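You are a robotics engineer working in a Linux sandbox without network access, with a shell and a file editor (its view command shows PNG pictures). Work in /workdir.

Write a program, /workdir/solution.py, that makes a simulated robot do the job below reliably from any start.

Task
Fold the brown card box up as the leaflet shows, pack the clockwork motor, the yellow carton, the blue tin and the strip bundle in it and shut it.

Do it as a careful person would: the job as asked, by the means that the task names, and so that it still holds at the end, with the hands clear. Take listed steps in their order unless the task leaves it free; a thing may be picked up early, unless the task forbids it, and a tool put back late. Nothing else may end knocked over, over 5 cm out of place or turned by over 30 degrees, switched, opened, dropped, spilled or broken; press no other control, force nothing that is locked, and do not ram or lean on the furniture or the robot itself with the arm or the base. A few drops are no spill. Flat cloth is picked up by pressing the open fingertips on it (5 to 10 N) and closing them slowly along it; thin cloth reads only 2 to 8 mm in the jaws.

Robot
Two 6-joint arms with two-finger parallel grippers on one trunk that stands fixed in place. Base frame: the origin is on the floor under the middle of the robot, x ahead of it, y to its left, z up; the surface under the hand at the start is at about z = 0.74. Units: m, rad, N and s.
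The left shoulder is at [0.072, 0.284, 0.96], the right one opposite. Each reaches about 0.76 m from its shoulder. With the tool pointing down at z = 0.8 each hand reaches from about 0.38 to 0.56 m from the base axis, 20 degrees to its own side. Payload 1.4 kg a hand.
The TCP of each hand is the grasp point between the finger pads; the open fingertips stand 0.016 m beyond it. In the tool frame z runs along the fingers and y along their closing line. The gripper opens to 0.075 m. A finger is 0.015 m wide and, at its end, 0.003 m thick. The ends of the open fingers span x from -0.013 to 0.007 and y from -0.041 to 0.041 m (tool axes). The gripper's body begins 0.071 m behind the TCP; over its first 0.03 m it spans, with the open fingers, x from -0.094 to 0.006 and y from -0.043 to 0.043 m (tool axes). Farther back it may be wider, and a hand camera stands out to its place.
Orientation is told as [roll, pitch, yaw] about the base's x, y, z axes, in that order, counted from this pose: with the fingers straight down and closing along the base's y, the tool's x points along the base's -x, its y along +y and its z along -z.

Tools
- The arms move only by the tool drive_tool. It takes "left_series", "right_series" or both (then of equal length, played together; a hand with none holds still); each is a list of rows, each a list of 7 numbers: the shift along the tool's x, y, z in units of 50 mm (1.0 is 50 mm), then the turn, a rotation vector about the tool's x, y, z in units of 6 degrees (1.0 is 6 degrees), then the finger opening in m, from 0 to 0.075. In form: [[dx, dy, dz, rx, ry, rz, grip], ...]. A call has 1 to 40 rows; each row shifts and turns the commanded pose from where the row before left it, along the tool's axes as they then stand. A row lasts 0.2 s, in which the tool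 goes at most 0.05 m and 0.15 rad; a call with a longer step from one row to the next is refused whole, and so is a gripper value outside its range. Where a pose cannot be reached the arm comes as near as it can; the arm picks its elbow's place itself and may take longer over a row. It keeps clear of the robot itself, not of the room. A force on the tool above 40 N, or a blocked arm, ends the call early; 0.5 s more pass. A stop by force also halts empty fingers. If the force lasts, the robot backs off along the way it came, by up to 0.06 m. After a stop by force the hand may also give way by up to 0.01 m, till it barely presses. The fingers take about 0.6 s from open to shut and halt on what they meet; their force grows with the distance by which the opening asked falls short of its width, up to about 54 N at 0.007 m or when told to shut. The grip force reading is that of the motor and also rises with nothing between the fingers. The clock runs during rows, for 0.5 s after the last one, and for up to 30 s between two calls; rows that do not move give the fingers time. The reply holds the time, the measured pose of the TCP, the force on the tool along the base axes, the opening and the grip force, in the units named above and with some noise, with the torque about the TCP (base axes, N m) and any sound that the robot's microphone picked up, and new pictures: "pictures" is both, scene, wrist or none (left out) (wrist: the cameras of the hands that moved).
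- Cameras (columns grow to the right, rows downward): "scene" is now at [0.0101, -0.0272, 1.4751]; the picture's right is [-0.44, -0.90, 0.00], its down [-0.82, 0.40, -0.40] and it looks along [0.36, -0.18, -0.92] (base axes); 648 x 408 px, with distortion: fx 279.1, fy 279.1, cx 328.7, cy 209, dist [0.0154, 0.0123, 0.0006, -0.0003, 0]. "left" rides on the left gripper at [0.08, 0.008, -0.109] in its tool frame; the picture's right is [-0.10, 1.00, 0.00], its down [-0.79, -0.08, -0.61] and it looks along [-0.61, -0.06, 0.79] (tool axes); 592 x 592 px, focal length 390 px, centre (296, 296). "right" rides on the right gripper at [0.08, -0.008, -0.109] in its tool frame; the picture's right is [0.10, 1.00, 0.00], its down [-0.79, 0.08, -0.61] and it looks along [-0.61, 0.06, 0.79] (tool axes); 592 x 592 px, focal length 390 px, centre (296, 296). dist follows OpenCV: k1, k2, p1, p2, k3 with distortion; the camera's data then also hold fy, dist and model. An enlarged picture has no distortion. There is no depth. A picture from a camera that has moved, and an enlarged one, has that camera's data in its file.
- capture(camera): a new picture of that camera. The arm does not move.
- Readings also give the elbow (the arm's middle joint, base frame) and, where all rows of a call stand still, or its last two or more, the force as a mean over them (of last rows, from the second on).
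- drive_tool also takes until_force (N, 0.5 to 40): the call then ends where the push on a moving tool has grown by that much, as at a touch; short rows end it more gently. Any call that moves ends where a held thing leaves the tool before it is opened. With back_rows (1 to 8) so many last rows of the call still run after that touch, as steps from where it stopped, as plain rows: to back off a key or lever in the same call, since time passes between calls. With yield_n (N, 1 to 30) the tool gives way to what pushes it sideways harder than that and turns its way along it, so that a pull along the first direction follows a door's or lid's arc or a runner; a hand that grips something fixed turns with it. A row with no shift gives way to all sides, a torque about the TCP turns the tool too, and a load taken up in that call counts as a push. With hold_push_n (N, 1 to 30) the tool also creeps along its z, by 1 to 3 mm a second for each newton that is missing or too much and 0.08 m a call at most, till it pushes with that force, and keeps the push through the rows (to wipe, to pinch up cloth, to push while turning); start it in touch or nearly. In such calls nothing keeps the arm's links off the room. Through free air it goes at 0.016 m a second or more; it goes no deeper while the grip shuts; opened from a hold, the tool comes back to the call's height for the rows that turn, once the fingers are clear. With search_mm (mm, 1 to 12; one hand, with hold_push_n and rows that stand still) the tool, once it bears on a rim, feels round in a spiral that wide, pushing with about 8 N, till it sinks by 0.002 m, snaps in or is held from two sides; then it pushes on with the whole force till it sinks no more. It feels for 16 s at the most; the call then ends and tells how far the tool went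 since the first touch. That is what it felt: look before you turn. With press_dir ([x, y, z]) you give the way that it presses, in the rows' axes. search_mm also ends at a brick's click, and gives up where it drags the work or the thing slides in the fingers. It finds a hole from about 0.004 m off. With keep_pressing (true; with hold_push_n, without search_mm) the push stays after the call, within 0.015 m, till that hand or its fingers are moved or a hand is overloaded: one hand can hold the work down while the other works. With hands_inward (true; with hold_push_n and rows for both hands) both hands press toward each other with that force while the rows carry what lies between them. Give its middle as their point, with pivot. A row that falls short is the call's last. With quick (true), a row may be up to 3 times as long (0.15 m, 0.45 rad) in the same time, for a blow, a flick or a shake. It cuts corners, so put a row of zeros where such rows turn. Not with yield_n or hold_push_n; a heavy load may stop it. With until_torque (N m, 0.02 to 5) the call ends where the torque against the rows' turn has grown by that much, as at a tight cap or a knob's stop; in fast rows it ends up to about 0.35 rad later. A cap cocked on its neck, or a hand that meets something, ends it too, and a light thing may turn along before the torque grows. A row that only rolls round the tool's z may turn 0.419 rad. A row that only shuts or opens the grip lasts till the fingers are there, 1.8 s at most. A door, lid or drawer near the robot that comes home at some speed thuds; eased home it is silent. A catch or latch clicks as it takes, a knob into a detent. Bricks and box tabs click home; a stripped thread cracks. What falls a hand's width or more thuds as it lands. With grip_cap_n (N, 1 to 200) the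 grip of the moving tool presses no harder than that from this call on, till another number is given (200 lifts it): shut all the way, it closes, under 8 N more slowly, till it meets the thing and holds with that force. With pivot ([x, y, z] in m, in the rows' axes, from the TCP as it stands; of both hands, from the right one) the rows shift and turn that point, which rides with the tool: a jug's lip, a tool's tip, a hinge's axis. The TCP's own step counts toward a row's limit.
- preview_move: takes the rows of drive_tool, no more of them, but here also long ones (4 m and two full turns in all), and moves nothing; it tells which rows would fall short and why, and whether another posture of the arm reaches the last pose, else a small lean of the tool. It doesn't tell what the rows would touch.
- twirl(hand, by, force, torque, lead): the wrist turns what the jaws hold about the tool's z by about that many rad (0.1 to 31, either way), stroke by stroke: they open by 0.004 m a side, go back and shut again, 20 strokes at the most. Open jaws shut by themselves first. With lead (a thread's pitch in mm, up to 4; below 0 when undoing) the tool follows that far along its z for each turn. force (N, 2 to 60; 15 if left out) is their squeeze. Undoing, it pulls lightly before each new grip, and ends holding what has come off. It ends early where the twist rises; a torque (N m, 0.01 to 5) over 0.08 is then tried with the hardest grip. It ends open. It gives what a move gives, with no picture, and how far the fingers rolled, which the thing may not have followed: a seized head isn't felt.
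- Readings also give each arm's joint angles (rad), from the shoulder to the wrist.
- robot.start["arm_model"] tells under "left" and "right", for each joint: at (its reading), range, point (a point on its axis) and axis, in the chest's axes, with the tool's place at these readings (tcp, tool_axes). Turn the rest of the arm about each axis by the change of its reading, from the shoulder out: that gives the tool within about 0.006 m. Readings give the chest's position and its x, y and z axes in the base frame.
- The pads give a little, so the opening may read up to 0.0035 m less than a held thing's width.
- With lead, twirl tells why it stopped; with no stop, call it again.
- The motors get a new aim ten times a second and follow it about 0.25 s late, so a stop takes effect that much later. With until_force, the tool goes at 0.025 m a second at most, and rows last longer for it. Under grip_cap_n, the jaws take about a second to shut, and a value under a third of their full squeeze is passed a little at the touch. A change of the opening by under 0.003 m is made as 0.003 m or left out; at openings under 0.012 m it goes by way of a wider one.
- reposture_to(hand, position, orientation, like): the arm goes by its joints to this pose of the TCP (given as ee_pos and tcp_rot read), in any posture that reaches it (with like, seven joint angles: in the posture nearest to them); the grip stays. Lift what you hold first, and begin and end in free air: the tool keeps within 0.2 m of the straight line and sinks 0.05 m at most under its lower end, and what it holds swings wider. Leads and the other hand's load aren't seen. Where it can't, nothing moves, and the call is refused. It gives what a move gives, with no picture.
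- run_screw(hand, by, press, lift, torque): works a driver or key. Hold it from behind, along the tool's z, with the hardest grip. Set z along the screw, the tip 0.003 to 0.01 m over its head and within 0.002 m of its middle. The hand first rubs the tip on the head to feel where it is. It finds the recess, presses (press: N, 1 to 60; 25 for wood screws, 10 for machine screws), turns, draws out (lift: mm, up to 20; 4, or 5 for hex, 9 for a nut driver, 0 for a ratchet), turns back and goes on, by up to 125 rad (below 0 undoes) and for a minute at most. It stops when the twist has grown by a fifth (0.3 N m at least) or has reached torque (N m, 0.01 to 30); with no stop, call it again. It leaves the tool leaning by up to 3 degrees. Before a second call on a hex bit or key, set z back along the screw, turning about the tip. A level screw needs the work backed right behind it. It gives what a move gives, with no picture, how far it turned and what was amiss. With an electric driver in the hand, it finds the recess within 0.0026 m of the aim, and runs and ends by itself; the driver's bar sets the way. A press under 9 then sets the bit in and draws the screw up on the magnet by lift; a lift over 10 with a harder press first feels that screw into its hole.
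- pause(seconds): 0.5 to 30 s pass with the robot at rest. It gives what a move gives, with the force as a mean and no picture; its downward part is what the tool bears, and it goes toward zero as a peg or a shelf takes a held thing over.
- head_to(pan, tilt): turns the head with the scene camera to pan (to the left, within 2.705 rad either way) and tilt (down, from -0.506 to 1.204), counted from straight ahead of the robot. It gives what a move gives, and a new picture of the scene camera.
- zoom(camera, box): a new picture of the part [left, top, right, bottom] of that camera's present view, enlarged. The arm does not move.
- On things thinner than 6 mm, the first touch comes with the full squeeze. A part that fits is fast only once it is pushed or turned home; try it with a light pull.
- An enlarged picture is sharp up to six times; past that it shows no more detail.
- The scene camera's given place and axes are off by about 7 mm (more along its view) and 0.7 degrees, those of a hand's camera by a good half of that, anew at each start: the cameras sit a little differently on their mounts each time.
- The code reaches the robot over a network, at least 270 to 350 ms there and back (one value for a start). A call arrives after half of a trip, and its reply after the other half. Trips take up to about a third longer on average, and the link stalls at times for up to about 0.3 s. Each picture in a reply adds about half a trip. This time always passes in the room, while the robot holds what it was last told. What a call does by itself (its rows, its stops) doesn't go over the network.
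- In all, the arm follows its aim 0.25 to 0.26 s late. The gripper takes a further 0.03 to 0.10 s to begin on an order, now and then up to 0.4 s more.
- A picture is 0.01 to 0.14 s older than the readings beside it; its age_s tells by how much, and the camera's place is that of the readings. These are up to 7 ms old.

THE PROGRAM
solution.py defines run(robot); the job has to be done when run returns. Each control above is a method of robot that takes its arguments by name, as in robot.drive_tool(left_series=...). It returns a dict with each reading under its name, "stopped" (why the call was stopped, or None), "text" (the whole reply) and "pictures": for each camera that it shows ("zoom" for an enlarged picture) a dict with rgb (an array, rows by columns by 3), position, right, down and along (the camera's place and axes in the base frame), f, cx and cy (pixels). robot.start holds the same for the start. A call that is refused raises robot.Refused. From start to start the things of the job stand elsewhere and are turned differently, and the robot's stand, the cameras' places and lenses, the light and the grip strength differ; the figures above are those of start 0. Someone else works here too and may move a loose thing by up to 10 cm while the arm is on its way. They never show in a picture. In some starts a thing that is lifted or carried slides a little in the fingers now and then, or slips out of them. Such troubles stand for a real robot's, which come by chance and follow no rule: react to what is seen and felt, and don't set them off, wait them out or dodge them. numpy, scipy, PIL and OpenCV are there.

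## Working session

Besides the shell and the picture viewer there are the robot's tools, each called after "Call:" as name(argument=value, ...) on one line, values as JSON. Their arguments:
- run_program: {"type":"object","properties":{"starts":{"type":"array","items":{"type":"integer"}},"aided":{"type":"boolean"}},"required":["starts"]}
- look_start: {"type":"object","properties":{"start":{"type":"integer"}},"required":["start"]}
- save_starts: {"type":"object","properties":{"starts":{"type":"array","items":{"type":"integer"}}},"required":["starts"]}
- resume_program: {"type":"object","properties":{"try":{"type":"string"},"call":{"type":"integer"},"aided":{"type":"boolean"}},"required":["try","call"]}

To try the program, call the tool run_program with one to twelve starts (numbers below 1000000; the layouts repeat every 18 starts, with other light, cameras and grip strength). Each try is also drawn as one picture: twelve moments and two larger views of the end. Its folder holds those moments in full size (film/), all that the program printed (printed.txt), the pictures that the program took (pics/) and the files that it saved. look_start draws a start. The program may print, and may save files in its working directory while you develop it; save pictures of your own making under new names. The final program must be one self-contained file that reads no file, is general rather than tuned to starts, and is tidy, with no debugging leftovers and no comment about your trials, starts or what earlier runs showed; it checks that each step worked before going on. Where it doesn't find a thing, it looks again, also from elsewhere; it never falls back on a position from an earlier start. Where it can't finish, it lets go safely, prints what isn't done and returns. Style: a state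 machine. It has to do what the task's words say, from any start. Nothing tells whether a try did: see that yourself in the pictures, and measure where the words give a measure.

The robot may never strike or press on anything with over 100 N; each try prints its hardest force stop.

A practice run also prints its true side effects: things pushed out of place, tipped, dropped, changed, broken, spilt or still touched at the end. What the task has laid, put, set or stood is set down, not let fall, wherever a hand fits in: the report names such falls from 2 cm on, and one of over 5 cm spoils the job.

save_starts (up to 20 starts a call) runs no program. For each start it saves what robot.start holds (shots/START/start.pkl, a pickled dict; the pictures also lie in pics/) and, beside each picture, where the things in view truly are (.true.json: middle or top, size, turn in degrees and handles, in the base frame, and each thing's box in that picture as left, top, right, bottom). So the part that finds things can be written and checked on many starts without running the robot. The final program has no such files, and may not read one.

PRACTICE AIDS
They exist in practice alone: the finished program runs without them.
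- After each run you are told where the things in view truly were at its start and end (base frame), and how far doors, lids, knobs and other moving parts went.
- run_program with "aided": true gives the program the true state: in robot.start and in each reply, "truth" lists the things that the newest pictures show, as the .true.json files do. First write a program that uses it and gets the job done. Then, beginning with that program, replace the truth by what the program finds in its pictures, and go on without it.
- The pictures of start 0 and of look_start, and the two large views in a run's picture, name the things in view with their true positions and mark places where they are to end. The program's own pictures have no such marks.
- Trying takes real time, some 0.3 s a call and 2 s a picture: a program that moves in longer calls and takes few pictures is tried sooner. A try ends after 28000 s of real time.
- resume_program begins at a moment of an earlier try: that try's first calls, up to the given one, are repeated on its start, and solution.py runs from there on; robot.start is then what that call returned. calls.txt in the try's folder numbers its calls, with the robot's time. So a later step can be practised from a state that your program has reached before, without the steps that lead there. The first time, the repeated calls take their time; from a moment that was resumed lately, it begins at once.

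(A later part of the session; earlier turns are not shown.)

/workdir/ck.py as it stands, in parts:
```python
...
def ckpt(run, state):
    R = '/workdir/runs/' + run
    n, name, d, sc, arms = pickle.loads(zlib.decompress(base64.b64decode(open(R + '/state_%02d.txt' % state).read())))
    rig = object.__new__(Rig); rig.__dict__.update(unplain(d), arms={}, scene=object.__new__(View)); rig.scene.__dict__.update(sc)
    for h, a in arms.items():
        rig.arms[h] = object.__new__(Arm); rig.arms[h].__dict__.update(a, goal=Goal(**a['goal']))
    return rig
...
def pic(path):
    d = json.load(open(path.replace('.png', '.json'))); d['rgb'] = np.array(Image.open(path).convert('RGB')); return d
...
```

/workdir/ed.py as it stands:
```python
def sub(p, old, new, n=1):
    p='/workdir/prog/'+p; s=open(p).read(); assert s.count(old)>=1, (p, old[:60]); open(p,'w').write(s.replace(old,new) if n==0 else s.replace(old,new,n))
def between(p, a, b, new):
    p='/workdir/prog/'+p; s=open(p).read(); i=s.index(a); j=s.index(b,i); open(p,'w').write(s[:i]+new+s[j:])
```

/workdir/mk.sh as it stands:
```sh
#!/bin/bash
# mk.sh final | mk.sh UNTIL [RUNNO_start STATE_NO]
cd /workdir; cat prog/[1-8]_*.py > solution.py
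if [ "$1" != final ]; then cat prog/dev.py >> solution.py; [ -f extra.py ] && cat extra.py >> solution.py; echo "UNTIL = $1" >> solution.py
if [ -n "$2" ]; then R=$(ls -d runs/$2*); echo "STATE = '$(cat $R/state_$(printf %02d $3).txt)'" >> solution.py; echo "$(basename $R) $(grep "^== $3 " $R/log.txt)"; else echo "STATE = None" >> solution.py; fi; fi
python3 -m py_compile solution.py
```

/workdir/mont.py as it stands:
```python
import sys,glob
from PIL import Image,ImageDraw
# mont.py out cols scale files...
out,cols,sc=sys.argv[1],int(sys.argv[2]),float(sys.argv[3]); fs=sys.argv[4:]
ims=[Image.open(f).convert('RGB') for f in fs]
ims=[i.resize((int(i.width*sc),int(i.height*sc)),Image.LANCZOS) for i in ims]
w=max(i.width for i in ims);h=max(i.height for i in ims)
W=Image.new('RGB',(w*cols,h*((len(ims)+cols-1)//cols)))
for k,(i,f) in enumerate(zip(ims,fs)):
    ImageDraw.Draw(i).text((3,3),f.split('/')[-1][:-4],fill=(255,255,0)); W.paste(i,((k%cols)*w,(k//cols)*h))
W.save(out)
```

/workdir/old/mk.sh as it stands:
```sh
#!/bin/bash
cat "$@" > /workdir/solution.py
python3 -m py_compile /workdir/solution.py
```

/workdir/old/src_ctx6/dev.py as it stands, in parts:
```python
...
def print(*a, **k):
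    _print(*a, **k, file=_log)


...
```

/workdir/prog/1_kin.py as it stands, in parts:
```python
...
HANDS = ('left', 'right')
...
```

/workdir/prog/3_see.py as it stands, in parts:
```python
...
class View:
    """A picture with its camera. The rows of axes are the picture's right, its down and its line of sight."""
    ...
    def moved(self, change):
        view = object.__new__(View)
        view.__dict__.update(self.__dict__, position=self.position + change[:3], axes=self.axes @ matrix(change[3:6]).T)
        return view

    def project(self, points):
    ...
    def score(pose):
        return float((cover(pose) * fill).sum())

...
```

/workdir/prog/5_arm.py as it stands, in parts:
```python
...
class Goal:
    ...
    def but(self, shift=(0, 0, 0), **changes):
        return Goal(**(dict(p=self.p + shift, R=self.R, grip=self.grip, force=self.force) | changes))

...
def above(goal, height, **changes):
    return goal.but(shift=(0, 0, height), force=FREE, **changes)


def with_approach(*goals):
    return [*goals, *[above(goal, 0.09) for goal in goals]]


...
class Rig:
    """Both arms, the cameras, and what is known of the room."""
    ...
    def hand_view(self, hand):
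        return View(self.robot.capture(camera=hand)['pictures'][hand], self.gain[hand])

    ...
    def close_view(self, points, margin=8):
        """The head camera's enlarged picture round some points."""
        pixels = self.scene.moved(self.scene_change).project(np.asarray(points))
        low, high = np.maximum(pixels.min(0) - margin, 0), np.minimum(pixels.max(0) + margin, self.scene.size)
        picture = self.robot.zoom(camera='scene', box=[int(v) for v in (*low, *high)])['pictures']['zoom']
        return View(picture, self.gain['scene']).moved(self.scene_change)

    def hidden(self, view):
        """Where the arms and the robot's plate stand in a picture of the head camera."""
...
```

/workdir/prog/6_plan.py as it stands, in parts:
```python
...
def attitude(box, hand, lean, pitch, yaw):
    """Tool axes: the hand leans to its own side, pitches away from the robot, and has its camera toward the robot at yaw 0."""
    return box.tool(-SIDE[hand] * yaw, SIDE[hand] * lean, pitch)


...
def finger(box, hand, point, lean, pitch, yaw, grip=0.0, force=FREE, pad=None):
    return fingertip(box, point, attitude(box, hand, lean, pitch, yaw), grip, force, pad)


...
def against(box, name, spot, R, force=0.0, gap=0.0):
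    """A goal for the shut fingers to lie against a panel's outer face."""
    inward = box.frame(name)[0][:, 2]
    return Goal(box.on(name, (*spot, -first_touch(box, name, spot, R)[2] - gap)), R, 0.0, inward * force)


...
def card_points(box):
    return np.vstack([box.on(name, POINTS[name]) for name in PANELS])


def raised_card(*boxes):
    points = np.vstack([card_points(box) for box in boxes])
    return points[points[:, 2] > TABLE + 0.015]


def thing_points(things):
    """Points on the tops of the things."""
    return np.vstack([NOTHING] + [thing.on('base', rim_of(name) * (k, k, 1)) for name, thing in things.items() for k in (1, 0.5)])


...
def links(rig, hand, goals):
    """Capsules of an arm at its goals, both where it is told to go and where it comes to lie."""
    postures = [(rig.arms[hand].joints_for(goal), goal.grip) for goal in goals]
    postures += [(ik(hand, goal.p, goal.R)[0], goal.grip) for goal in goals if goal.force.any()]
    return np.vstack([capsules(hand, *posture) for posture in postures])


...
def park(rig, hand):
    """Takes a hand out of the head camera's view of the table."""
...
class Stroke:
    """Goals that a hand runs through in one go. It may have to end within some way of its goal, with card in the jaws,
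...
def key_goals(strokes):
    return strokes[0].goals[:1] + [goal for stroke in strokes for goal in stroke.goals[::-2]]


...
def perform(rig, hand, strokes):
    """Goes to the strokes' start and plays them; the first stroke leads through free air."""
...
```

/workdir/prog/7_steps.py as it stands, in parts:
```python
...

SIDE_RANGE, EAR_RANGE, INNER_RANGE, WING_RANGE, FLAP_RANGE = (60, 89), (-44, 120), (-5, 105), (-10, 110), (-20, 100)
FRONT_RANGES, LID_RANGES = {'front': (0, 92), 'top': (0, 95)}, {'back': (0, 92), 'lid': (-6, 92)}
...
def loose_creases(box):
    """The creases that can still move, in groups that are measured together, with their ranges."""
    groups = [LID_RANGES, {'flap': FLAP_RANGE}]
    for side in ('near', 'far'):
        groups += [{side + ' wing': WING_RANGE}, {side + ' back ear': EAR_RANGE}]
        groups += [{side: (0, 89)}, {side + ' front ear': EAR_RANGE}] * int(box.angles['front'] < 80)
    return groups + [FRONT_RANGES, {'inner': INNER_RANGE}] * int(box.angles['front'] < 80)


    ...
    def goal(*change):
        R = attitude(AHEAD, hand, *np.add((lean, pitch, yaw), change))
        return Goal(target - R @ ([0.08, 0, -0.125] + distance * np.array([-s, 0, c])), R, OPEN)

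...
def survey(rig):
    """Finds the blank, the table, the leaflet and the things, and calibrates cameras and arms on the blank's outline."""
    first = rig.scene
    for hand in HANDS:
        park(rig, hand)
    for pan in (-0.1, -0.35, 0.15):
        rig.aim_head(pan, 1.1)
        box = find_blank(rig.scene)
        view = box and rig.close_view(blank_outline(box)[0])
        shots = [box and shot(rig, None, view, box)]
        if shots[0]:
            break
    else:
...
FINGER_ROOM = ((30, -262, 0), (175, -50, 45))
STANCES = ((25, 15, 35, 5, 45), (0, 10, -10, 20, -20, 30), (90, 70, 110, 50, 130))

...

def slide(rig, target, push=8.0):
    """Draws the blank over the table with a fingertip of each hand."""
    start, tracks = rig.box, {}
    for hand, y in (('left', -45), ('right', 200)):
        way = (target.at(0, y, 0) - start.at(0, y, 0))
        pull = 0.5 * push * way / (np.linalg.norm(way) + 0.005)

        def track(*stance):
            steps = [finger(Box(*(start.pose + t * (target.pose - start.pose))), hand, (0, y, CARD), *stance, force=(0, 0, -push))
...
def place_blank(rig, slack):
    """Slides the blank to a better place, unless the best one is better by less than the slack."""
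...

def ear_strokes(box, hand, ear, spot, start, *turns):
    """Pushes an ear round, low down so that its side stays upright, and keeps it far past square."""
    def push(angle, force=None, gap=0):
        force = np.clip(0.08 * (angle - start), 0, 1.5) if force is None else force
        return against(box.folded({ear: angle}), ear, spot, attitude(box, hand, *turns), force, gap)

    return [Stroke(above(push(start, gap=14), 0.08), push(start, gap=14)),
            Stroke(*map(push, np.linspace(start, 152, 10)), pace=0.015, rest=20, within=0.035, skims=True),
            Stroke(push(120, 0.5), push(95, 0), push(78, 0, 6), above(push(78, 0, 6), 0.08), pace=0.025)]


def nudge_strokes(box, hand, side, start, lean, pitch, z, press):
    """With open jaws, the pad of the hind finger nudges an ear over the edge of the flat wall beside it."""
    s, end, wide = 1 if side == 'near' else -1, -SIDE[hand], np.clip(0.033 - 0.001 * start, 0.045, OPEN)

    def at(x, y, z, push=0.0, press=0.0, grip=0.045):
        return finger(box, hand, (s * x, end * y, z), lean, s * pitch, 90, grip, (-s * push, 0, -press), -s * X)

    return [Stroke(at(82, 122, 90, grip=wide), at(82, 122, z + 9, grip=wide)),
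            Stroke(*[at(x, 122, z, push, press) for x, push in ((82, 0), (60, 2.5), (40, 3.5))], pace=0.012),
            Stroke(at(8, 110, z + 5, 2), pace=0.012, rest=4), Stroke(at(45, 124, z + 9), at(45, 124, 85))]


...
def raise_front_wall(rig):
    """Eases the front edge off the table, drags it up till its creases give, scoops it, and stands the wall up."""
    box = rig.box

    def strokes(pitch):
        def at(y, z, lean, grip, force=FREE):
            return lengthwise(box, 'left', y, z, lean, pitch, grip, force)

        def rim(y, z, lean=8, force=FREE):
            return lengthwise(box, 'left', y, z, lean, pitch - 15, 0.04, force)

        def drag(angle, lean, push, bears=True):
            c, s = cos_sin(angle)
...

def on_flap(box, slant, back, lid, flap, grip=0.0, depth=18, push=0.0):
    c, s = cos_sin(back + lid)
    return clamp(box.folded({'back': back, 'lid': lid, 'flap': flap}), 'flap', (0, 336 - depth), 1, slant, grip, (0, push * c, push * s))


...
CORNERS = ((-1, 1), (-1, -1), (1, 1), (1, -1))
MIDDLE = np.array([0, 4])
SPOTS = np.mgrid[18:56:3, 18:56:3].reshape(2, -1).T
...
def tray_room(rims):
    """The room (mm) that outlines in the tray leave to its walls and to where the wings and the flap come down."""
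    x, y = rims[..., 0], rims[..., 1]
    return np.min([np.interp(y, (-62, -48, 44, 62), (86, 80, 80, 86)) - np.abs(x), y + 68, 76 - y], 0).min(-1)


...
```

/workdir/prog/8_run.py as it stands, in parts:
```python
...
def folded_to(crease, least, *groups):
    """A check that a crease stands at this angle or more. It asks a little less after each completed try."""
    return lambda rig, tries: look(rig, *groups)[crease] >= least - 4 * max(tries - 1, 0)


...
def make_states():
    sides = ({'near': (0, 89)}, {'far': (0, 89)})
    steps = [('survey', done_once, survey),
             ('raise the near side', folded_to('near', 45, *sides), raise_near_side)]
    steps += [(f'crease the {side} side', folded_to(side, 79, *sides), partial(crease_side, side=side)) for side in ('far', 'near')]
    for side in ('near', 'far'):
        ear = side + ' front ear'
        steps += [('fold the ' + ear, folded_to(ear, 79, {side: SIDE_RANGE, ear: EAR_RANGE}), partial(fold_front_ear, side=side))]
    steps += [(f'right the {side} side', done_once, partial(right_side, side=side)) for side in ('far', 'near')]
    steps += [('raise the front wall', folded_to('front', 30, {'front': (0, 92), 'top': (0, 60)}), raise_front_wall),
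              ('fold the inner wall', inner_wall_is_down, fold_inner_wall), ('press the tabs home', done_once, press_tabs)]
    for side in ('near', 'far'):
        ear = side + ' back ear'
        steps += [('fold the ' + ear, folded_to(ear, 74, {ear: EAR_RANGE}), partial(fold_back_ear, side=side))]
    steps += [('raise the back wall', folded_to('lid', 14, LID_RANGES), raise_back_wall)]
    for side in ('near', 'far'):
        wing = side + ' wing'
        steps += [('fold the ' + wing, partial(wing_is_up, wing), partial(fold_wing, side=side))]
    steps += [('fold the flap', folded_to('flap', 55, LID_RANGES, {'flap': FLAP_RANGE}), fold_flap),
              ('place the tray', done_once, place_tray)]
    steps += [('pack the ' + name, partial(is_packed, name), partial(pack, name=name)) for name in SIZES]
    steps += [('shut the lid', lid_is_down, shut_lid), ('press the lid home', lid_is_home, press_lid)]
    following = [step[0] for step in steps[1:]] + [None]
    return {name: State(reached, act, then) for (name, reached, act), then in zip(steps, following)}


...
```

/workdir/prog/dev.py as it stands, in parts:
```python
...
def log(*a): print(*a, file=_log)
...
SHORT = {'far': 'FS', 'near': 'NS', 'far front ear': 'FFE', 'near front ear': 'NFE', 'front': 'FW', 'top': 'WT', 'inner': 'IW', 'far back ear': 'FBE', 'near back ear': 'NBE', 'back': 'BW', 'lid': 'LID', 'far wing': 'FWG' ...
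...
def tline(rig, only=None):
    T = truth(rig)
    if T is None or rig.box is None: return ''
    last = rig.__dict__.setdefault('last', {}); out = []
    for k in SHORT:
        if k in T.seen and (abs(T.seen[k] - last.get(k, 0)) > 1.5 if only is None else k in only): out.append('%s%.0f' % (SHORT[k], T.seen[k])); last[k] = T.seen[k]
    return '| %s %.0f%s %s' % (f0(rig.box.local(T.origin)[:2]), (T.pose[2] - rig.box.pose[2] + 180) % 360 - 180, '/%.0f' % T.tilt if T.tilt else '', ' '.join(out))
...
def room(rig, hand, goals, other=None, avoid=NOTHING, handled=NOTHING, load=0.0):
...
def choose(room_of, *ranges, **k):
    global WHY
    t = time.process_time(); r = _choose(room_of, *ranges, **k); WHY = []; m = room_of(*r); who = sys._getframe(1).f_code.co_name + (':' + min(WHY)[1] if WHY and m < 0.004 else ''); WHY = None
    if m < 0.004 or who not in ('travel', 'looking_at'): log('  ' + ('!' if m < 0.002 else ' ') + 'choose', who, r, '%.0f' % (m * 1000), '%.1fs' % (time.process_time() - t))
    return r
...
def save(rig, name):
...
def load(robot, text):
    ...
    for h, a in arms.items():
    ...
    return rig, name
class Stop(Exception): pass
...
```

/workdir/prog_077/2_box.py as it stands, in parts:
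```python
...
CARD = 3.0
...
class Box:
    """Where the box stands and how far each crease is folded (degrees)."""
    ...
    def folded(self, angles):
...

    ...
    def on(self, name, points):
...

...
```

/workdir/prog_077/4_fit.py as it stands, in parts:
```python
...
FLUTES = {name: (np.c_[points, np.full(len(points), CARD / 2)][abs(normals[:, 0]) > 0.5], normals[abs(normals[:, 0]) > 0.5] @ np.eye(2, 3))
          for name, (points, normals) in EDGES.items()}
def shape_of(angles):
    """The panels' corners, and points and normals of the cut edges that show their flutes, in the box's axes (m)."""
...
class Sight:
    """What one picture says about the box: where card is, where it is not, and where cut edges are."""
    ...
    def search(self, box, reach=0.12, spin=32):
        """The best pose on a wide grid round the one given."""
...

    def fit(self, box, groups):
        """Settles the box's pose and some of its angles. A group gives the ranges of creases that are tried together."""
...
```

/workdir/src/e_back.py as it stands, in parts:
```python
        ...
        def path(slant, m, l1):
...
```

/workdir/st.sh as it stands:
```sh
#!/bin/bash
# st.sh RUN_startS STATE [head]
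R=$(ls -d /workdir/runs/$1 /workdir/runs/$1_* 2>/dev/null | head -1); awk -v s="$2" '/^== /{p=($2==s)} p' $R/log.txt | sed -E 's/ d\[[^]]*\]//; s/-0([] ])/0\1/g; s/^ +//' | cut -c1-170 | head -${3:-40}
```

```bash
cd /workdir && rm extra.py && python3 - <<'E'
from ed import *
between('7_steps.py', "def slide(rig, target, push=8.0):", "    for hand in HANDS:\n        perform(rig, hand, [Stroke(above(tracks", '''def slide(rig, target):
    """Draws the blank over the table with a fingertip of each hand. The one with the shorter way presses less, so as not to brake."""
    start, tracks = rig.box, {}
    ways = {hand: target.at(0, spots[0], 0) - start.at(0, spots[0], 0) for hand, spots in SLIDE_SPOTS.items()}
    for hand, way in ways.items():
        push = 3 + 7 * np.linalg.norm(way) / (max(map(np.linalg.norm, ways.values())) + 1e-4)
        pull = 0.5 * push * way / (np.linalg.norm(way) + 0.005)

        def track(y, *stance):
            steps = [finger(Box(*(start.pose + t * (target.pose - start.pose))), hand, (0, y, CARD), *stance, force=(0, 0, -push))
                     for t in np.linspace(0, 1, 5)]
            return steps[:1] + [goal.but(force=goal.force + pull) for goal in steps]

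        other, avoid = links(rig, 'left', tracks['left'][::5]) if tracks else None, np.vstack([raised_card(start), thing_points(rig.things)])
        tracks[hand] = track(*choose(lambda *way: room(rig, hand, with_approach(*track(*way)[::5]), other, avoid), SLIDE_SPOTS[hand], *STANCES))
''')
sub('7_steps.py', "STANCES = (", "SLIDE_SPOTS = {'left': (-160, -110, -45), 'right': (270, 230, 190)}\nSTANCES = (")
sub('7_steps.py', '''and stands the wall up."""
    box = rig.box
''', '''and stands the wall up."""
    place_blank(rig, 45)
    box = rig.box
''')
E
./mk.sh 2 078_start54 1
```

```text
078_start54 == 1 raise the near side call 36 t63
```

Call:
resume_program(try="078_start54", call=36, aided=true)

```text
start 54: the program ran to its end; ended at 199 s after 56 calls; force stops 0; side effects: none; picture: runs/081_start54/film.png
truly, at the start (base frame, m): brown card box middle [0.297, -0.152, 0.741], turned -154.0 degrees; clockwork motor middle [0.271, -0.538, 0.751], turned 14.0 degrees; brown card box inside top [0.298, -0.154, 0.743], turned -154.0 degrees; yellow carton middle [0.513, 0.089, 0.751], turned 65.0 degrees; blue tin middle [0.27, 0.195, 0.751], turned 128.0 degrees; strip bundle middle [0.391, -0.525, 0.748], turned 58.0 degrees; brown card box wall top middle [0.237, -0.026, 0.741], turned to -0.0 degrees (shut 90.0, open 0.0); brown card box inner wall middle [0.223, 0.002, 0.741], turned to -0.0 degrees (shut 90.0, open 0.0); brown card box front wall middle [0.25, -0.054, 0.741], turned to -0.0 degrees (shut 90.0, open 0.0); brown card box right back ear middle [0.236, -0.301, 0.741], turned to 0.0 degrees (shut 90.0, open 0.0); brown card box right lid wing middle [0.293, -0.394, 0.741], turned to 0.0 degrees (shut 90.0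, open 0.0); brown card box left front ear middle [0.358, -0.004, 0.741], turned to -0.0 degrees (shut 90.0, open 0.0); brown card box back wall middle [0.344, -0.251, 0.741], turned to -0.0 degrees (shut 90.0, open 0.0); brown card box lid middle [0.389, -0.345, 0.741], turned to 0.0 degrees (shut 90.0, open 0.0); brown card box right side middle [0.19, -0.204, 0.741], turned to 0.0 degrees (shut 90.0, open 0.0); brown card box left side middle [0.405, -0.101, 0.741], turned to 0.0 degrees (shut 90.0, open 0.0)
truly, at the end (base frame, m): brown card box middle [0.372, -0.112, 0.741], turned -177.0 degrees; clockwork motor middle [0.271, -0.538, 0.751], turned 14.0 degrees; brown card box inside top [0.372, -0.114, 0.743], turned -177.0 degrees; yellow carton middle [0.513, 0.089, 0.751], turned 65.0 degrees; blue tin middle [0.27, 0.195, 0.751], turned 128.0 degrees; strip bundle middle [0.391, -0.525, 0.748], turned 58.0 degrees; brown card box lid flap middle [0.387, -0.424, 0.75], turned to -0.0 degrees (shut 90.0, open 0.0); brown card box right lid wing middle [0.274, -0.334, 0.747], turned to 0.0 degrees (shut 90.0, open 0.0); brown card box lid middle [0.382, -0.325, 0.747], turned to -1.4 degrees (shut 90.0, open 0.0); brown card box right back ear middle [0.274, -0.225, 0.767], turned to -1.3 degrees (shut 90.0, open 0.0); brown card box left lid wing middle [0.49, -0.323, 0.748], turned to 1.4 degrees (shut 90.0, open 0.0); brown card box back wall middle [0.377, -0.221, 0.743], turned to 3.2 degrees (shut 90.0, open 0.0); brown card box inner wall middle [0.363, 0.058, 0.742], turned to 0.1 degrees (shut 90.0, open 0.0); brown card box wall top middle [0.365, 0.028, 0.742], turned to -0.1 degrees (shut 90.0, open 0.0); brown card box left back ear middle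 [0.493, -0.214, 0.753], turned to 0.0 degrees (shut 90.0, open 0.0); leaflet middle [0.651, -0.301, 0.873], turned -95.0 degrees
truly, parts that move: brown card box wall top turns from 90 (shut) to 0 (open) degrees: -0 at the start, -0.1 to -0 on the way, -0.1 at the end; brown card box inner wall turns from 90 (shut) to 0 (open) degrees: -0 at the start, -0 to 0.1 on the way, 0.1 at the end; brown card box front wall turns from 90 (shut) to 0 (open) degrees: -0 at the start, -0 to 1 on the way, 0.6 at the end; brown card box right back ear turns from 90 (shut) to 0 (open) degrees: 0 at the start, -2.6 to 0 on the way, -1.3 at the end; brown card box right lid wing turns from 90 (shut) to 0 (open) degrees: 0 at the start, 0 to 0.1 on the way, 0 at the end; brown card box left front ear turns from 90 (shut) to 0 (open) degrees: -0 at the start, -0 to 0.9 on the way, 0.9 at the end; brown card box back wall turns from 90 (shut) to 0 (open) degrees: -0 at the start, -0 to 19.2 on the way, 3.2 at the end; brown card box lid turns from 90 (shut) to 0 (open) degrees: 0 at the start, -1.4 to 1.6 on the way, -1.4 at the end
```

```bash
cd /workdir && ./st.sh 081_start54 1 90 | grep -vE '^(s |~ )' | cut -c1-130
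```

```text
== 1 raise the near side call 36 t0
room: edge 0.150 wall 0.43 leaflet [0.555, -0.28, -6.0] {'motor': [272.0, -537.0, 12.0], 'carton': [507.0, 88.0, 61.0], 'tin': [27
look 37 [ 296. -151.  206.] NS0 FS0 m0 | -1 1 0 NS0
seen head motor 191 334 168 s0.89 err -1 3 0
seen head carton -293 -123 39 s0.78 err -6 -1 0
seen head tin -129 -323 167 s0.94 err 2 1 65
seen head bundle 77 376 30 s0.85 err 0 2 -2
choose slide [-45, 15, 0, 90] 31 0.2s
choose slide [230, 25, 0, 50] 39 0.2s
. 40 l[1 -39 28]e[1 1 3]F[0 0 -1] | -1 1 0 
. 42 r[-3 228 26]e[0 1 2]F[0 0 -1] | -1 1 0 
. 44 l[2 -38 11]e[2 2 7]F[0 1 -12] r[-4 229 5]e[0 2 1]F[0 0 -5] | -1 1 0 
. 45 l[-96 -40 8]e[10 -1 4]F[-6 1 -12] r[6 208 6]e[-2 5 1]F[1 -2 -6] | -62 -7 -16 
. 46 l[-105 -39 8]e[9 -4 4]F[-6 1 -12] r[7 205 6]e[-2 5 1]F[1 -2 -6] | -66 -8 -18 
. 47 l[-105 -40 93]e[1 0 -5]F[0 0 1] r[8 204 93]e[2 -1 -2]F[0 0 1] | -66 -8 -18 
look 52 [ 352. -114.  188.]  m0 | 0 2 -1 
choose slide [-160, 25, 0, 90] 46 0.0s
choose slide [270, 25, 0, 70] 47 0.1s
. 54 l[0 -155 27]e[0 0 2]F[0 1 -2] | 0 2 -1 
. 56 r[-2 267 27]e[0 2 2]F[0 0 -1] | 0 2 -1 
. 58 l[-1 -154 10]e[-1 1 4]F[0 1 -13] r[-2 267 6]e[0 2 1]F[0 0 -6] | 0 2 -1 
. 59 l[-27 -158 8]e[19 -3 3]F[-7 1 -13] r[4 269 6]e[-9 6 1]F[3 -1 -5] | -11 1 -4 
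. 60 l[-45 -157 8]e[20 -7 3]F[-7 1 -14] r[10 267 6]e[-12 8 1]F[3 -1 -6] | -18 0 -6 
. 61 l[-47 -157 7]e[20 -11 2]F[-7 2 -14] r[11 266 6]e[-14 10 1]F[3 -1 -5] | -18 0 -7 
. 62 l[-46 -157 93]e[1 0 -4]F[0 -1 2] r[13 265 93]e[2 -1 -2]F[0 0 1] | -18 0 -7 
look 67 [ 371. -111.  182.]  m0 | 0 1 -1 
choose arrange [28, 5] 7 0.3s
choose arrange [0, 35, 10, 90] 23 0.1s
. 69 l[-120 3 24]e[-1 -1 3]F[0 1 -1] | 0 1 -1 
. 71 l[-119 3 11]e[1 -1 5]F[-1 1 -17] | 0 1 -1 
. 72 l[-117 6 12]e[3 2 6]F[1 1 -17] | 0 1 -1 
. 74 r[120 14 17]e[-2 -1 2]F[0 -1 -2]o69.9 | 0 1 -1 
. 75 r[125 17 8]e[4 2 0]F[-1 -2 -5]o69.9 | 0 1 -1 
. 76 r[125 17 7]e[4 2 4]F[-3 -5 -15]o69.9 | 0 1 -1 
bias right 4.5
. 77 r[114 20 5]e[4 4 2]F[-8 -4 -10]o70.3 | 0 1 -1 
. 78 r[114 20 4]e[4 4 1]F[-8 -3 -7]o70.3 | 0 1 -1 
. 79 r[114 20 3]e[4 4 0]F[-7 -2 -5]o70.3 | 0 1 -1 
. 80 r[71 21 142]e[4 6 -5]F[-10 0 -4]o70.7 | -16 1 -1/34 FS33 NS9 BW10
. 81 r[121 16 37]e[-1 0 2]F[-1 -1 -3]o69.9 | 0 1 -1/1 FS1 NS0 BW-0
. 82 r[113 19 3]e[4 3 -1]F[-5 -1 -1]o70.3 | 0 1 -1/1 
. 83 r[10 16 181]e[10 1 -10]F[-2 0 1]o70.3 | -35 1 -1/52 FS50 NS5 BW19
. 84 r[33 15 166]e[5 0 -5]F[-2 0 1]o2.2 | -37 1 -2/53 FS52 NS3
choose raise_near_side [25] 29 0.0s
. 85 l[-121 -64 77]e[-2 2 1]F[0 0 0] r[51 11 153]e[-7 -4 8]F[1 0 -1]o2.2 | -32 -2 -1/42 FS30 NS12 BW8
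. 88 r[70 14 18]e[-6 -1 -3]F[1 0 -2]o2.2 | -7 -1 1 FS25 NS127 NBE-3 BW2 LID-1
. 89 r[107 17 80]e[2 2 -2]F[0 1 2]o30.0 | -3 1 0 NS67
look 92 [ 375. -112.  183.] NS66 FS13 m0 | 1 -1 0 
```

```bash
cd /workdir && python3 - <<'E'
from ed import *
sub('7_steps.py', "(60, 89), (-44, 120),", "(60, 89), (-44, 102),")
sub('7_steps.py', "y + 68, 76 - y], 0)", "y + 68, 70 - y], 0)")
sub('7_steps.py', "MIDDLE = np.array([0, 4])", "MIDDLE = np.array([0, 1])")
sub('7_steps.py', "leave to its walls and to where the wings and the flap come down.", "leave to its ears and to where the wings and the flap come down.")
E
cat > extra.py <<'E'

_perform = perform
def perform(rig, hand, strokes):
    if hand == 'right' and len(strokes) == 4:
        strokes = strokes[:1] + [Stroke(g, pace=0.02) for g in strokes[1].goals] + [Stroke(strokes[1].goals[-1], rest=20)]
        _perform(rig, hand, strokes); rig.close_view(card_points(rig.box)); rig.hand_view('left'); log(tline(rig, SHORT)); raise Stop()
    _perform(rig, hand, strokes)
E
./mk.sh 99 078_start38 22
```

```text
078_start38 == 22 shut the lid call 467 t1062
```

Call:
resume_program(try="078_start38", call=467, aided=true)

```text
start 38: the program ran to its end; ended at 1095 s after 18 calls; force stops 0; side effects: spares box front is still touched; spares box lid is still touched; picture: runs/082_start38/film.png
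truly, at the start (base frame, m): brown card box middle [0.449, -0.075, 0.741], turned -172.0 degrees; brown card box inside top [0.449, -0.077, 0.743], turned -172.0 degrees; yellow carton middle [0.69, 0.099, 0.751], turned -100.0 degrees; blue tin middle [0.521, 0.272, 0.751], turned 71.0 degrees; strip bundle middle [0.493, -0.555, 0.748], turned -41.0 degrees; brown card box right front ear middle [0.316, 0.015, 0.741], turned to -0.0 degrees (shut 90.0, open 0.0); brown card box right back ear middle [0.346, -0.198, 0.741], turned to 0.0 degrees (shut 90.0, open 0.0); brown card box right lid wing middle [0.372, -0.305, 0.741], turned to 0.0 degrees (shut 90.0, open 0.0); brown card box inner wall middle [0.425, 0.094, 0.741], turned to -0.0 degrees (shut 90.0, open 0.0); brown card box wall top middle [0.43, 0.064, 0.741], turned to -0.0 degrees (shut 90.0, open 0.0); brown card box right side middle [0.331, -0.092, 0.741], turned to 0.0 degrees (shut 90.0, open 0.0); brown card box front wall middle [0.434, 0.033, 0.741], turned to -0.0 degrees (shut 90.0, open 0.0); brown card box back wall middle [0.465, -0.183, 0.741], turned to -0.0 degrees (shut 90.0, open 0.0); brown card box lid middle [0.479, -0.286, 0.741], turned to 0.0 degrees (shut 90.0, open 0.0); brown card box lid flap middle [0.493, -0.385, 0.741], turned to 0.0 degrees (shut 90.0, open 0.0); brown card box left front ear middle [0.552, 0.048, 0.741], turned to -0.0 degrees (shut 90.0, open 0.0)
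truly, at the end (base frame, m): brown card box middle [0.453, 0.052, 0.741], turned 172.0 degrees; clockwork motor middle [0.411, 0.019, 0.754], turned 173.0 degrees; blue tin middle [0.488, 0.075, 0.754], turned -116.0 degrees; strip bundle middle [0.419, 0.08, 0.751], turned -48.0 degrees; brown card box front wall middle [0.465, 0.133, 0.769], turned to 89.5 degrees (shut 90.0, open 0.0); brown card box inner wall middle [0.464, 0.126, 0.77], turned to 94.6 degrees (shut 90.0, open 0.0); brown card box wall top middle [0.464, 0.13, 0.797], turned to 84.7 degrees (shut 90.0, open 0.0); brown card box back wall middle [0.441, -0.042, 0.766], turned to 60.7 degrees (shut 90.0, open 0.0); brown card box lid middle [0.444, -0.017, 0.856], turned to 59.4 degrees (shut 90.0, open 0.0); brown card box right front ear middle [0.402, 0.138, 0.769], turned to 89.6 degrees (shut 90.0, open 0.0); brown card box left back ear middle [0.505, -0.035, 0.77], turned to 88.3 degrees (shut 90.0, open 0.0); brown card box right back ear middle [0.381, -0.018, 0.769], turned to 88.3 degrees (shut 90.0, open 0.0); brown card box left lid wing middle [0.532, -0.009, 0.848], turned to 92.2 degrees (shut 90.0, open 0.0); brown card box right lid wing middle [0.361, 0.014, 0.848], turned to 91.7 degrees (shut 90.0, open 0.0); brown card box left side middle [0.545, 0.04, 0.769], turned to 88.8 degrees (shut 90.0, open 0.0); brown card box right side middle [0.362, 0.065, 0.769], turned to 89.2 degrees (shut 90.0, open 0.0)
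truly, parts that move: brown card box right front ear turns from 90 (shut) to 0 (open) degrees: -0 at the start, -38.2 to 154.5 on the way, 89.6 at the end; brown card box right back ear turns from 90 (shut) to 0 (open) degrees: 0 at the start, -38.2 to 154.2 on the way, 88.3 at the end; brown card box right lid wing turns from 90 (shut) to 0 (open) degrees: 0 at the start, 0 to 154 on the way, 91.7 at the end; brown card box inner wall turns from 90 (shut) to 0 (open) degrees: -0 at the start, -1.2 to 110.1 on the way, 94.6 at the end; brown card box wall top turns from 90 (shut) to 0 (open) degrees: -0 at the start, -0 to 98.1 on the way, 84.7 at the end; brown card box right side turns from 90 (shut) to 0 (open) degrees: 0 at the start, 0 to 149.6 on the way, 89.2 at the end; brown card box front wall turns from 90 (shut) to 0 (open) degrees: -0 at the start, -0 to 90.5 on the way, 89.5 at the end; brown card box back wall turns from 90 (shut) to 0 (open) degrees: -0 at the start, -0 to 60.7 on the way, 60.7 at the end
```

```bash
cd /workdir && ./st.sh 082_start38 22 90 | grep -vE '^(s |~ )' | cut -c1-150; python3 mont.py /tmp/a.png 2 1.1 $(ls runs/082_start38/pics/*zoom.png | tail -2)
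```

```text
== 22 shut the lid call 467 t0
look 468 [451.  32. 170.] BW12 LID6 m0 | 0 -1 1 LID11
choose make_room [12, 0] 33 0.1s
choose arrange [12, 0] 33 0.0s
choose arrange [12] 34 0.0s
. 470 l[-6 -105 15]e[-1 -1 2]F[0 1 -1] | 0 -1 1 
. 472 l[-1 -89 1]e[3 -4 0]F[-1 2 -13] | 0 -1 1 
. 474 r[-6 321 10]e[-1 1 0]F[0 -1 0] | 0 -1 1 
. 475 r[-5 275 8]e[0 0 -1]F[0 0 0] | 0 -1 1 
. 476 r[-2 245 59]e[-2 2 -2]F[0 0 0] | 0 -2 1 LID19
. 477 r[1 192 120]e[1 6 -6]F[0 -1 0] | 0 -2 1 LID44
. 478 r[-2 153 113]e[-2 5 0]F[0 -3 -1] | 0 -2 1 BW17 LID61
. 479 r[-6 139 62]e[-6 4 2]F[0 -3 -1] | 1 -7 2 FBE78 LID58
. 480 r[-5 125 37]e[-5 12 0]F[-1 -8 -3] | 1 -7 2 BW19 LID80
. 481 r[-12 118 43]e[-12 18 -2]F[0 -11 -3] | 1 -9 2 LID86
. 482 r[-17 107 45]e[-17 22 -3]F[0 -14 -4] | 0 -18 2 FBE80 BW22
. 483 r[-13 84 61]e[-13 -1 13]F[1 -7 -3] | -1 -19 2 FBE88 BW60 LID60
| 0 -19 2 FFE90 NFE90 FW90 WT85 IW95 FBE88 NBE88 BW61 LID59 FWG92 NWG92
!FAIL shut the lid 
```

View /tmp/a.png

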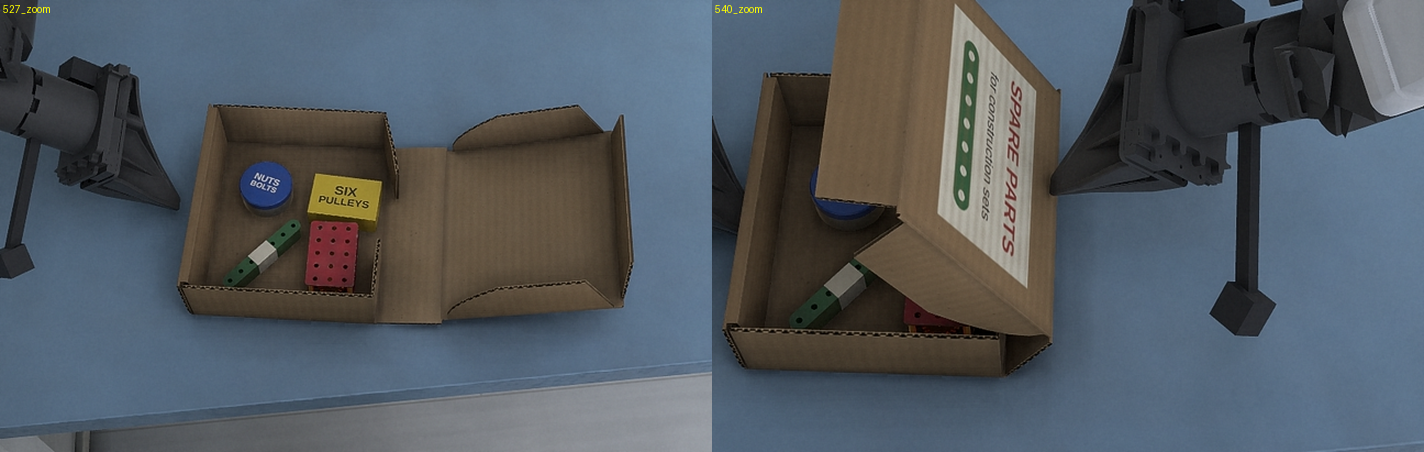

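```bash
cd /workdir && rm extra.py; for s in 38 67 40 43 46 70 54; do echo "# $s"; ./st.sh 078_start$s 13 40 | grep -E '^\. .* r\[' | tail -6 | sed 's/^. [0-9]* //' | cut -c1-110; done
```

```text
# 38
r[1 238 151]e[1 -22 -7]F[0 -2 0]o40.3 | 1 -1 0 LID30 FL4
r[-6 332 32]e[-2 4 1]F[-1 -1 -1]o66.1 | 1 -1 0 LID9 FL1
r[3 269 123]e[0 1 -4]F[0 0 1]o2.0 | 1 -1 0/1 LID22
r[6 114 225]e[3 9 0]F[-1 -2 1]o2.2 | 2 1 -1/1 FL-14
r[5 134 203]e[2 3 8]F[-1 -1 -3]o2.0 | 2 0 -1 LID53 FL4
r[4 225 232]e[1 -1 0]F[0 0 0]o49.6 | 1 1 0 LID24 FL1
# 67
r[-1 245 155]e[-1 -15 -3]F[0 -3 0]o40.2 | 1 -1 1 LID30 FL4
r[-5 328 32]e[0 0 1]F[0 0 0]o66.4 | 1 -1 1 LID9 FL1
r[5 269 123]e[2 1 -5]F[0 1 2]o2.2 | 1 -1 1 LID23 FL-2
r[4 114 224]e[1 9 -1]F[0 -2 1]o2.2 | 1 0 1/1 FL-15
r[3 134 201]e[0 2 6]F[-1 -1 -3]o1.9 | 1 0 1 LID58 FL2
r[3 226 229]e[0 0 -2]F[0 0 1]o50.5 | 1 0 1 LID27
# 40
r[0 249 158]e[0 -12 0]F[0 -4 -2]o40.1 | 0 0 0 LID44 FL4
r[-5 329 31]e[-1 1 0]F[0 -1 0]o65.6 | 0 0 0 LID16 FL1
r[3 271 124]e[0 3 -4]F[0 -1 0]o2.0 | 0 0 0 LID32 FL-3
r[3 118 226]e[0 13 0]F[0 -2 1]o2.0 | 1 0 -1/2 LID36 FL-17
r[2 134 203]e[-1 3 7]F[0 -1 -2]o2.0 | 1 0 -1 LID62 FL1
r[2 228 228]e[-1 1 -3]F[0 0 1]o50.5 | 1 0 -1 LID28 FL-2
# 43
r[-2 243 149]e[2 -18 -9]F[1 -4 0]o40.0 | 1 -3 -1 LID30 FL4
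r[-5 332 35]e[0 3 3]F[-1 -1 -1]o66.4 | 1 -3 -1 LID8 FL1
r[3 269 122]e[0 2 -5]F[0 0 1]o2.0 | 1 -3 -1 LID22
r[3 115 226]e[0 11 1]F[0 -2 1]o2.0 | 1 -2 -1/1 LID24 FL-13
r[2 135 206]e[-1 4 11]F[-2 -1 -3]o2.0 | 0 -2 0 LID52 FL5
r[4 226 231]e[1 0 0]F[0 0 0]o49.6 | 0 -2 0 LID24 FL1
# 46
r[3 241 152]e[3 -20 -6]F[0 -2 1]o40.6 | 0 -1 0 LID24 FL4
r[-5 330 32]e[0 2 1]F[0 -1 -1]o66.6 | 0 -1 0 LID6 FL1
r[5 269 122]e[2 1 -5]F[0 0 1]o2.1 | 0 -1 -0/1 LID18
r[6 113 225]e[3 8 -1]F[0 -2 1]o2.1 | 0 0 -0/1 WT90 FL-14
r[5 134 203]e[2 3 8]F[-1 -1 -4]o2.1 | 0 0 0 LID52 FL2
r[4 226 230]e[1 0 -2]F[0 0 1]o49.7 | -1 0 1 LID24
# 70
r[-2 250 155]e[-2 -10 -3]F[0 -4 -1]o39.9 | 0 0 0 LID44 FL5
r[-5 329 33]e[-1 2 2]F[-1 -1 -1]o65.7 | 0 0 0 LID16 FL1
r[3 269 126]e[1 1 -2]F[0 0 0]o2.1 | 0 0 0/1 LID33 FL-5
r[4 117 225]e[1 13 0]F[-1 -3 0]o2.1 | 0 1 0/2 LID36 FL-17
r[3 132 201]e[0 0 5]F[-1 0 -2]o2.1 | 0 1 0 LID67 FL-1
r[2 226 229]e[-1 0 -3]F[0 1 2]o50.0 | 0 1 0 LID31 FL-3
# 54
r[0 252 154]e[0 -9 -4]F[0 -4 -1]o40.3 | 0 -1 -1 LID42 FL4
r[-4 330 32]e[0 3 1]F[0 -1 -1]o65.9 | 0 -1 -1 LID14 FL1
r[3 270 125]e[0 3 -3]F[0 -1 0]o2.2 | 0 -1 -1/1 LID31 FL-2
r[5 115 225]e[2 11 0]F[-1 -2 1]o2.2 | 0 -1 -1/1 LID36 FL-16
r[4 134 201]e[1 2 6]F[-1 -1 -3]o2.2 | 0 -1 -1 LID63 FL2
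r[3 226 230]e[0 0 -1]F[0 0 1]o50.3 | -1 0 -1 LID29 FL-2
```

```bash
cd /workdir && python3 - <<'E'
from ed import *
between('7_steps.py', "def ear_strokes(", "def nudge_strokes(", '''def ear_strokes(box, hand, ear, spot, start, *turns, end=152):
    """Pushes an ear round, low down so that its side stays upright, and keeps it far past square."""
    def push(angle, force=None, gap=0):
        force = np.clip(0.08 * (angle - start), 0, 1.5) if force is None else force
        return against(box.folded({ear: min(angle, end)}), ear, spot, attitude(box, hand, *turns), force, gap)

    return [Stroke(above(push(start, gap=14), 0.08), push(start, gap=14)),
            Stroke(*map(push, np.linspace(start, end, 10)), pace=0.015, rest=20, within=0.035, skims=True),
            Stroke(push(120, 0.5), push(95, 0), push(78, 0, 6), above(push(78, 0, 6), 0.08), pace=0.025)]


''')
sub('7_steps.py', '''def on_flap(''', '''def tuck_ear_in(rig, side):
    """Pushes a back ear in again that has come out, so that the back wall will not jam on it."""
    ear = side + ' back ear'
    strokes = partial(ear_strokes, rig.box, 'right', ear, (125 if side == 'near' else -125, 125), rig.box.angles[ear] - 8, end=104)
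    way = choose(lambda *way: room(rig, 'right', key_goals(strokes(*way)), handled=raised_card(rig.box)), (15, 25, 5), *STANCES[1:])
    perform(rig, 'right', strokes(*way))
    rig.box = rig.box.folded({ear: 92})
    park(rig, 'right')


def on_flap(''')
sub('8_run.py', '''    steps += [('shut the lid',''', '''    for side in ('near', 'far'):
        ear = side + ' back ear'
        steps += [('tuck in the ' + ear, folded_to(ear, 83, {ear: (50, 102)}), partial(tuck_ear_in, side=side))]
    steps += [('shut the lid',''')
sub('8_run.py', "folded_to(ear, 74, {ear: EAR_RANGE})", "folded_to(ear, 80, {ear: EAR_RANGE})")
E
sed -n '466,469p' runs/078_start38/calls.txt | cut -c1-200; ls runs/078_start38/pics/*.json | head -3; python3 -c "
import json;print(json.load(open('runs/078_start38/pics/527_zoom.json')).keys())"
```

```text
466 1063.8 s capture
467 1064.2 s zoom
468 1064.8 s zoom
469 1069.5 s drive_tool
runs/078_start38/pics/000_left.json
runs/078_start38/pics/000_right.json
runs/078_start38/pics/000_scene.jsonTraceback (most recent call last):
  File "<string>", line 2, in <module>
    import json;print(json.load(open('runs/078_start38/pics/527_zoom.json')).keys())
                                ~~~~^^^^^^^^^^^^^^^^^^^^^^^^^^^^^^^^^^^^^^^
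FileNotFoundError: [Errno 2] No such file or directory: 'runs/078_start38/pics/527_zoom.json'
```

```bash
cd /workdir && cat >> ck.py <<'E'
def pic_of(run, call):
    R = '/workdir/runs/' + run
    calls = [int(l.split()[0]) for l in open(R + '/calls.txt') if l.split()[-1] == 'zoom' or ' zoom' in l]
    files = sorted(glob.glob(R + '/pics/*_zoom.png'), key=lambda f: int(os.path.basename(f).split('_')[0]))
    return files[calls.index(call) - (len(calls) - len(files))]
def sight_at(rig, run, call):
    view = View(pic(pic_of(run, call)), rig.gain['scene']).moved(rig.scene_change)
    return Sight(view, Rig.hidden(rig, view), rig.leaflet)
def state_call(run, state):
    return int(re.search(r'^== %d .* call (\d+)' % state, open('/workdir/runs/%s/log.txt' % run).read(), re.M)[1])
E
cat > t_ear.py <<'E'
from ck import *
for s in (38,67,40,43,46,70,54):
    run='078_start%d'%s; rig=ckpt(run,22); S=sight_at(rig,run,state_call(run,22)+1)
    txt=open('runs/%s/log.txt'%run).read().split('== 22')[0]
    tr=[re.findall(r'\|[^\n]*?%s(-?\d+)'%k,txt)[-1] for k in ('NBE','FBE')]
    print(s,tr,[ (round(rig.box.angles[e]), round(S.fit(rig.box.folded({e:min(rig.box.angles[e],102)}),[{e:(50,102)}]).angles[e])) for e in ('near back ear','far back ear')])
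E
python3 t_ear.py; grep -hE '^  look.*(NBE|FBE)[0-9]+ m' runs/07[78]_*/log.txt | grep -oE '(NBE|FBE)[0-9]+ m' | sort | uniq -c | tr '\n' ' '
```

```text
38 ['89', '76'] [(90, 88), (110, 94)]
67 ['87', '91'] [(88, 87), (96, 92)]
40 ['95', '95'] [(94, 95), (102, 96)]
43 ['92', '94'] [(96, 94), (112, 102)]
46 ['89', '93'] [(90, 90), (106, 94)]
70 ['90', '95'] [(90, 89), (93, 94)]
54 ['91', '94'] [(91, 90), (114, 102)]
      1 FBE100 m       1 FBE101 m       2 FBE102 m       2 FBE104 m       2 FBE106 m       1 FBE107 m       1 FBE108 m       2 FBE110 m       1 FBE112 m       1 FBE114 m       1 FBE93 m       1 FBE94 m       1 FBE96 m       1 FBE99 m       1 NBE84 m       2 NBE88 m       1 NBE89 m       6 NBE90 m       2 NBE91 m       2 NBE92 m       2 NBE94 m       1 NBE96 m       1 NBE97 m 
```

```bash
cd /workdir && cat > t_ear.py <<'E'
from ck import *
ims=[]
for s,st in ((38,22),(54,22),(54,13)):
    run='078_start%d'%s; rig=ckpt(run,st); S=sight_at(rig,run,state_call(run,st)+1)
    e='far back ear'; B=S.fit(rig.box.folded({e:90}),[])
    sc=[S.score(shape_of(B.folded({e:a}).angles),B.pose) for a in range(60,121,4)]
    print(s,np.round(np.array(sc)-max(sc)).astype(int), round(B.angles['far']))
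    im=np.clip(S.view.rgb*1.5,0,255).astype(np.uint8); im=cv2.resize(im,None,fx=4,fy=4,interpolation=cv2.INTER_CUBIC)
    cut=cv2.resize(np.clip(S.cut*1500,0,255).astype(np.uint8),None,fx=4,fy=4)[...,None].repeat(3,2)
    for a,c in ((76,(0,255,0)),(94,(255,0,0)),(112,(0,128,255))):
        for p in S.view.project(B.folded({e:a}).on(e,FLUTES[e][0][FLUTES[e][1][:,0]<0])): cv2.circle(im,tuple((p*4).astype(int)),2,c,-1); cv2.circle(cut,tuple((p*4).astype(int)),2,c,-1)
    c=(S.view.project(B.at(-55,80,35))*4).astype(int)
    ims.append(np.vstack([k[c[1]-200:c[1]+200,c[0]-200:c[0]+200] for k in (im,cut)]))
Image.fromarray(np.hstack(ims)).save('/tmp/a.png')
E
python3 t_ear.py
```

```text
38 [-241 -200 -155 -113  -37  -23  -20  -11   -1    0  -11  -21  -27  -29  -31  -34] 90
54 [-398 -342 -304 -270 -235 -199 -159  -92  -49  -49   -9    0  -25  -48  -63  -68] 90
54 [-311 -272 -240 -209 -180 -152 -124  -91  -28    0  -28  -23  -22   -6   -7  -19] 90
```

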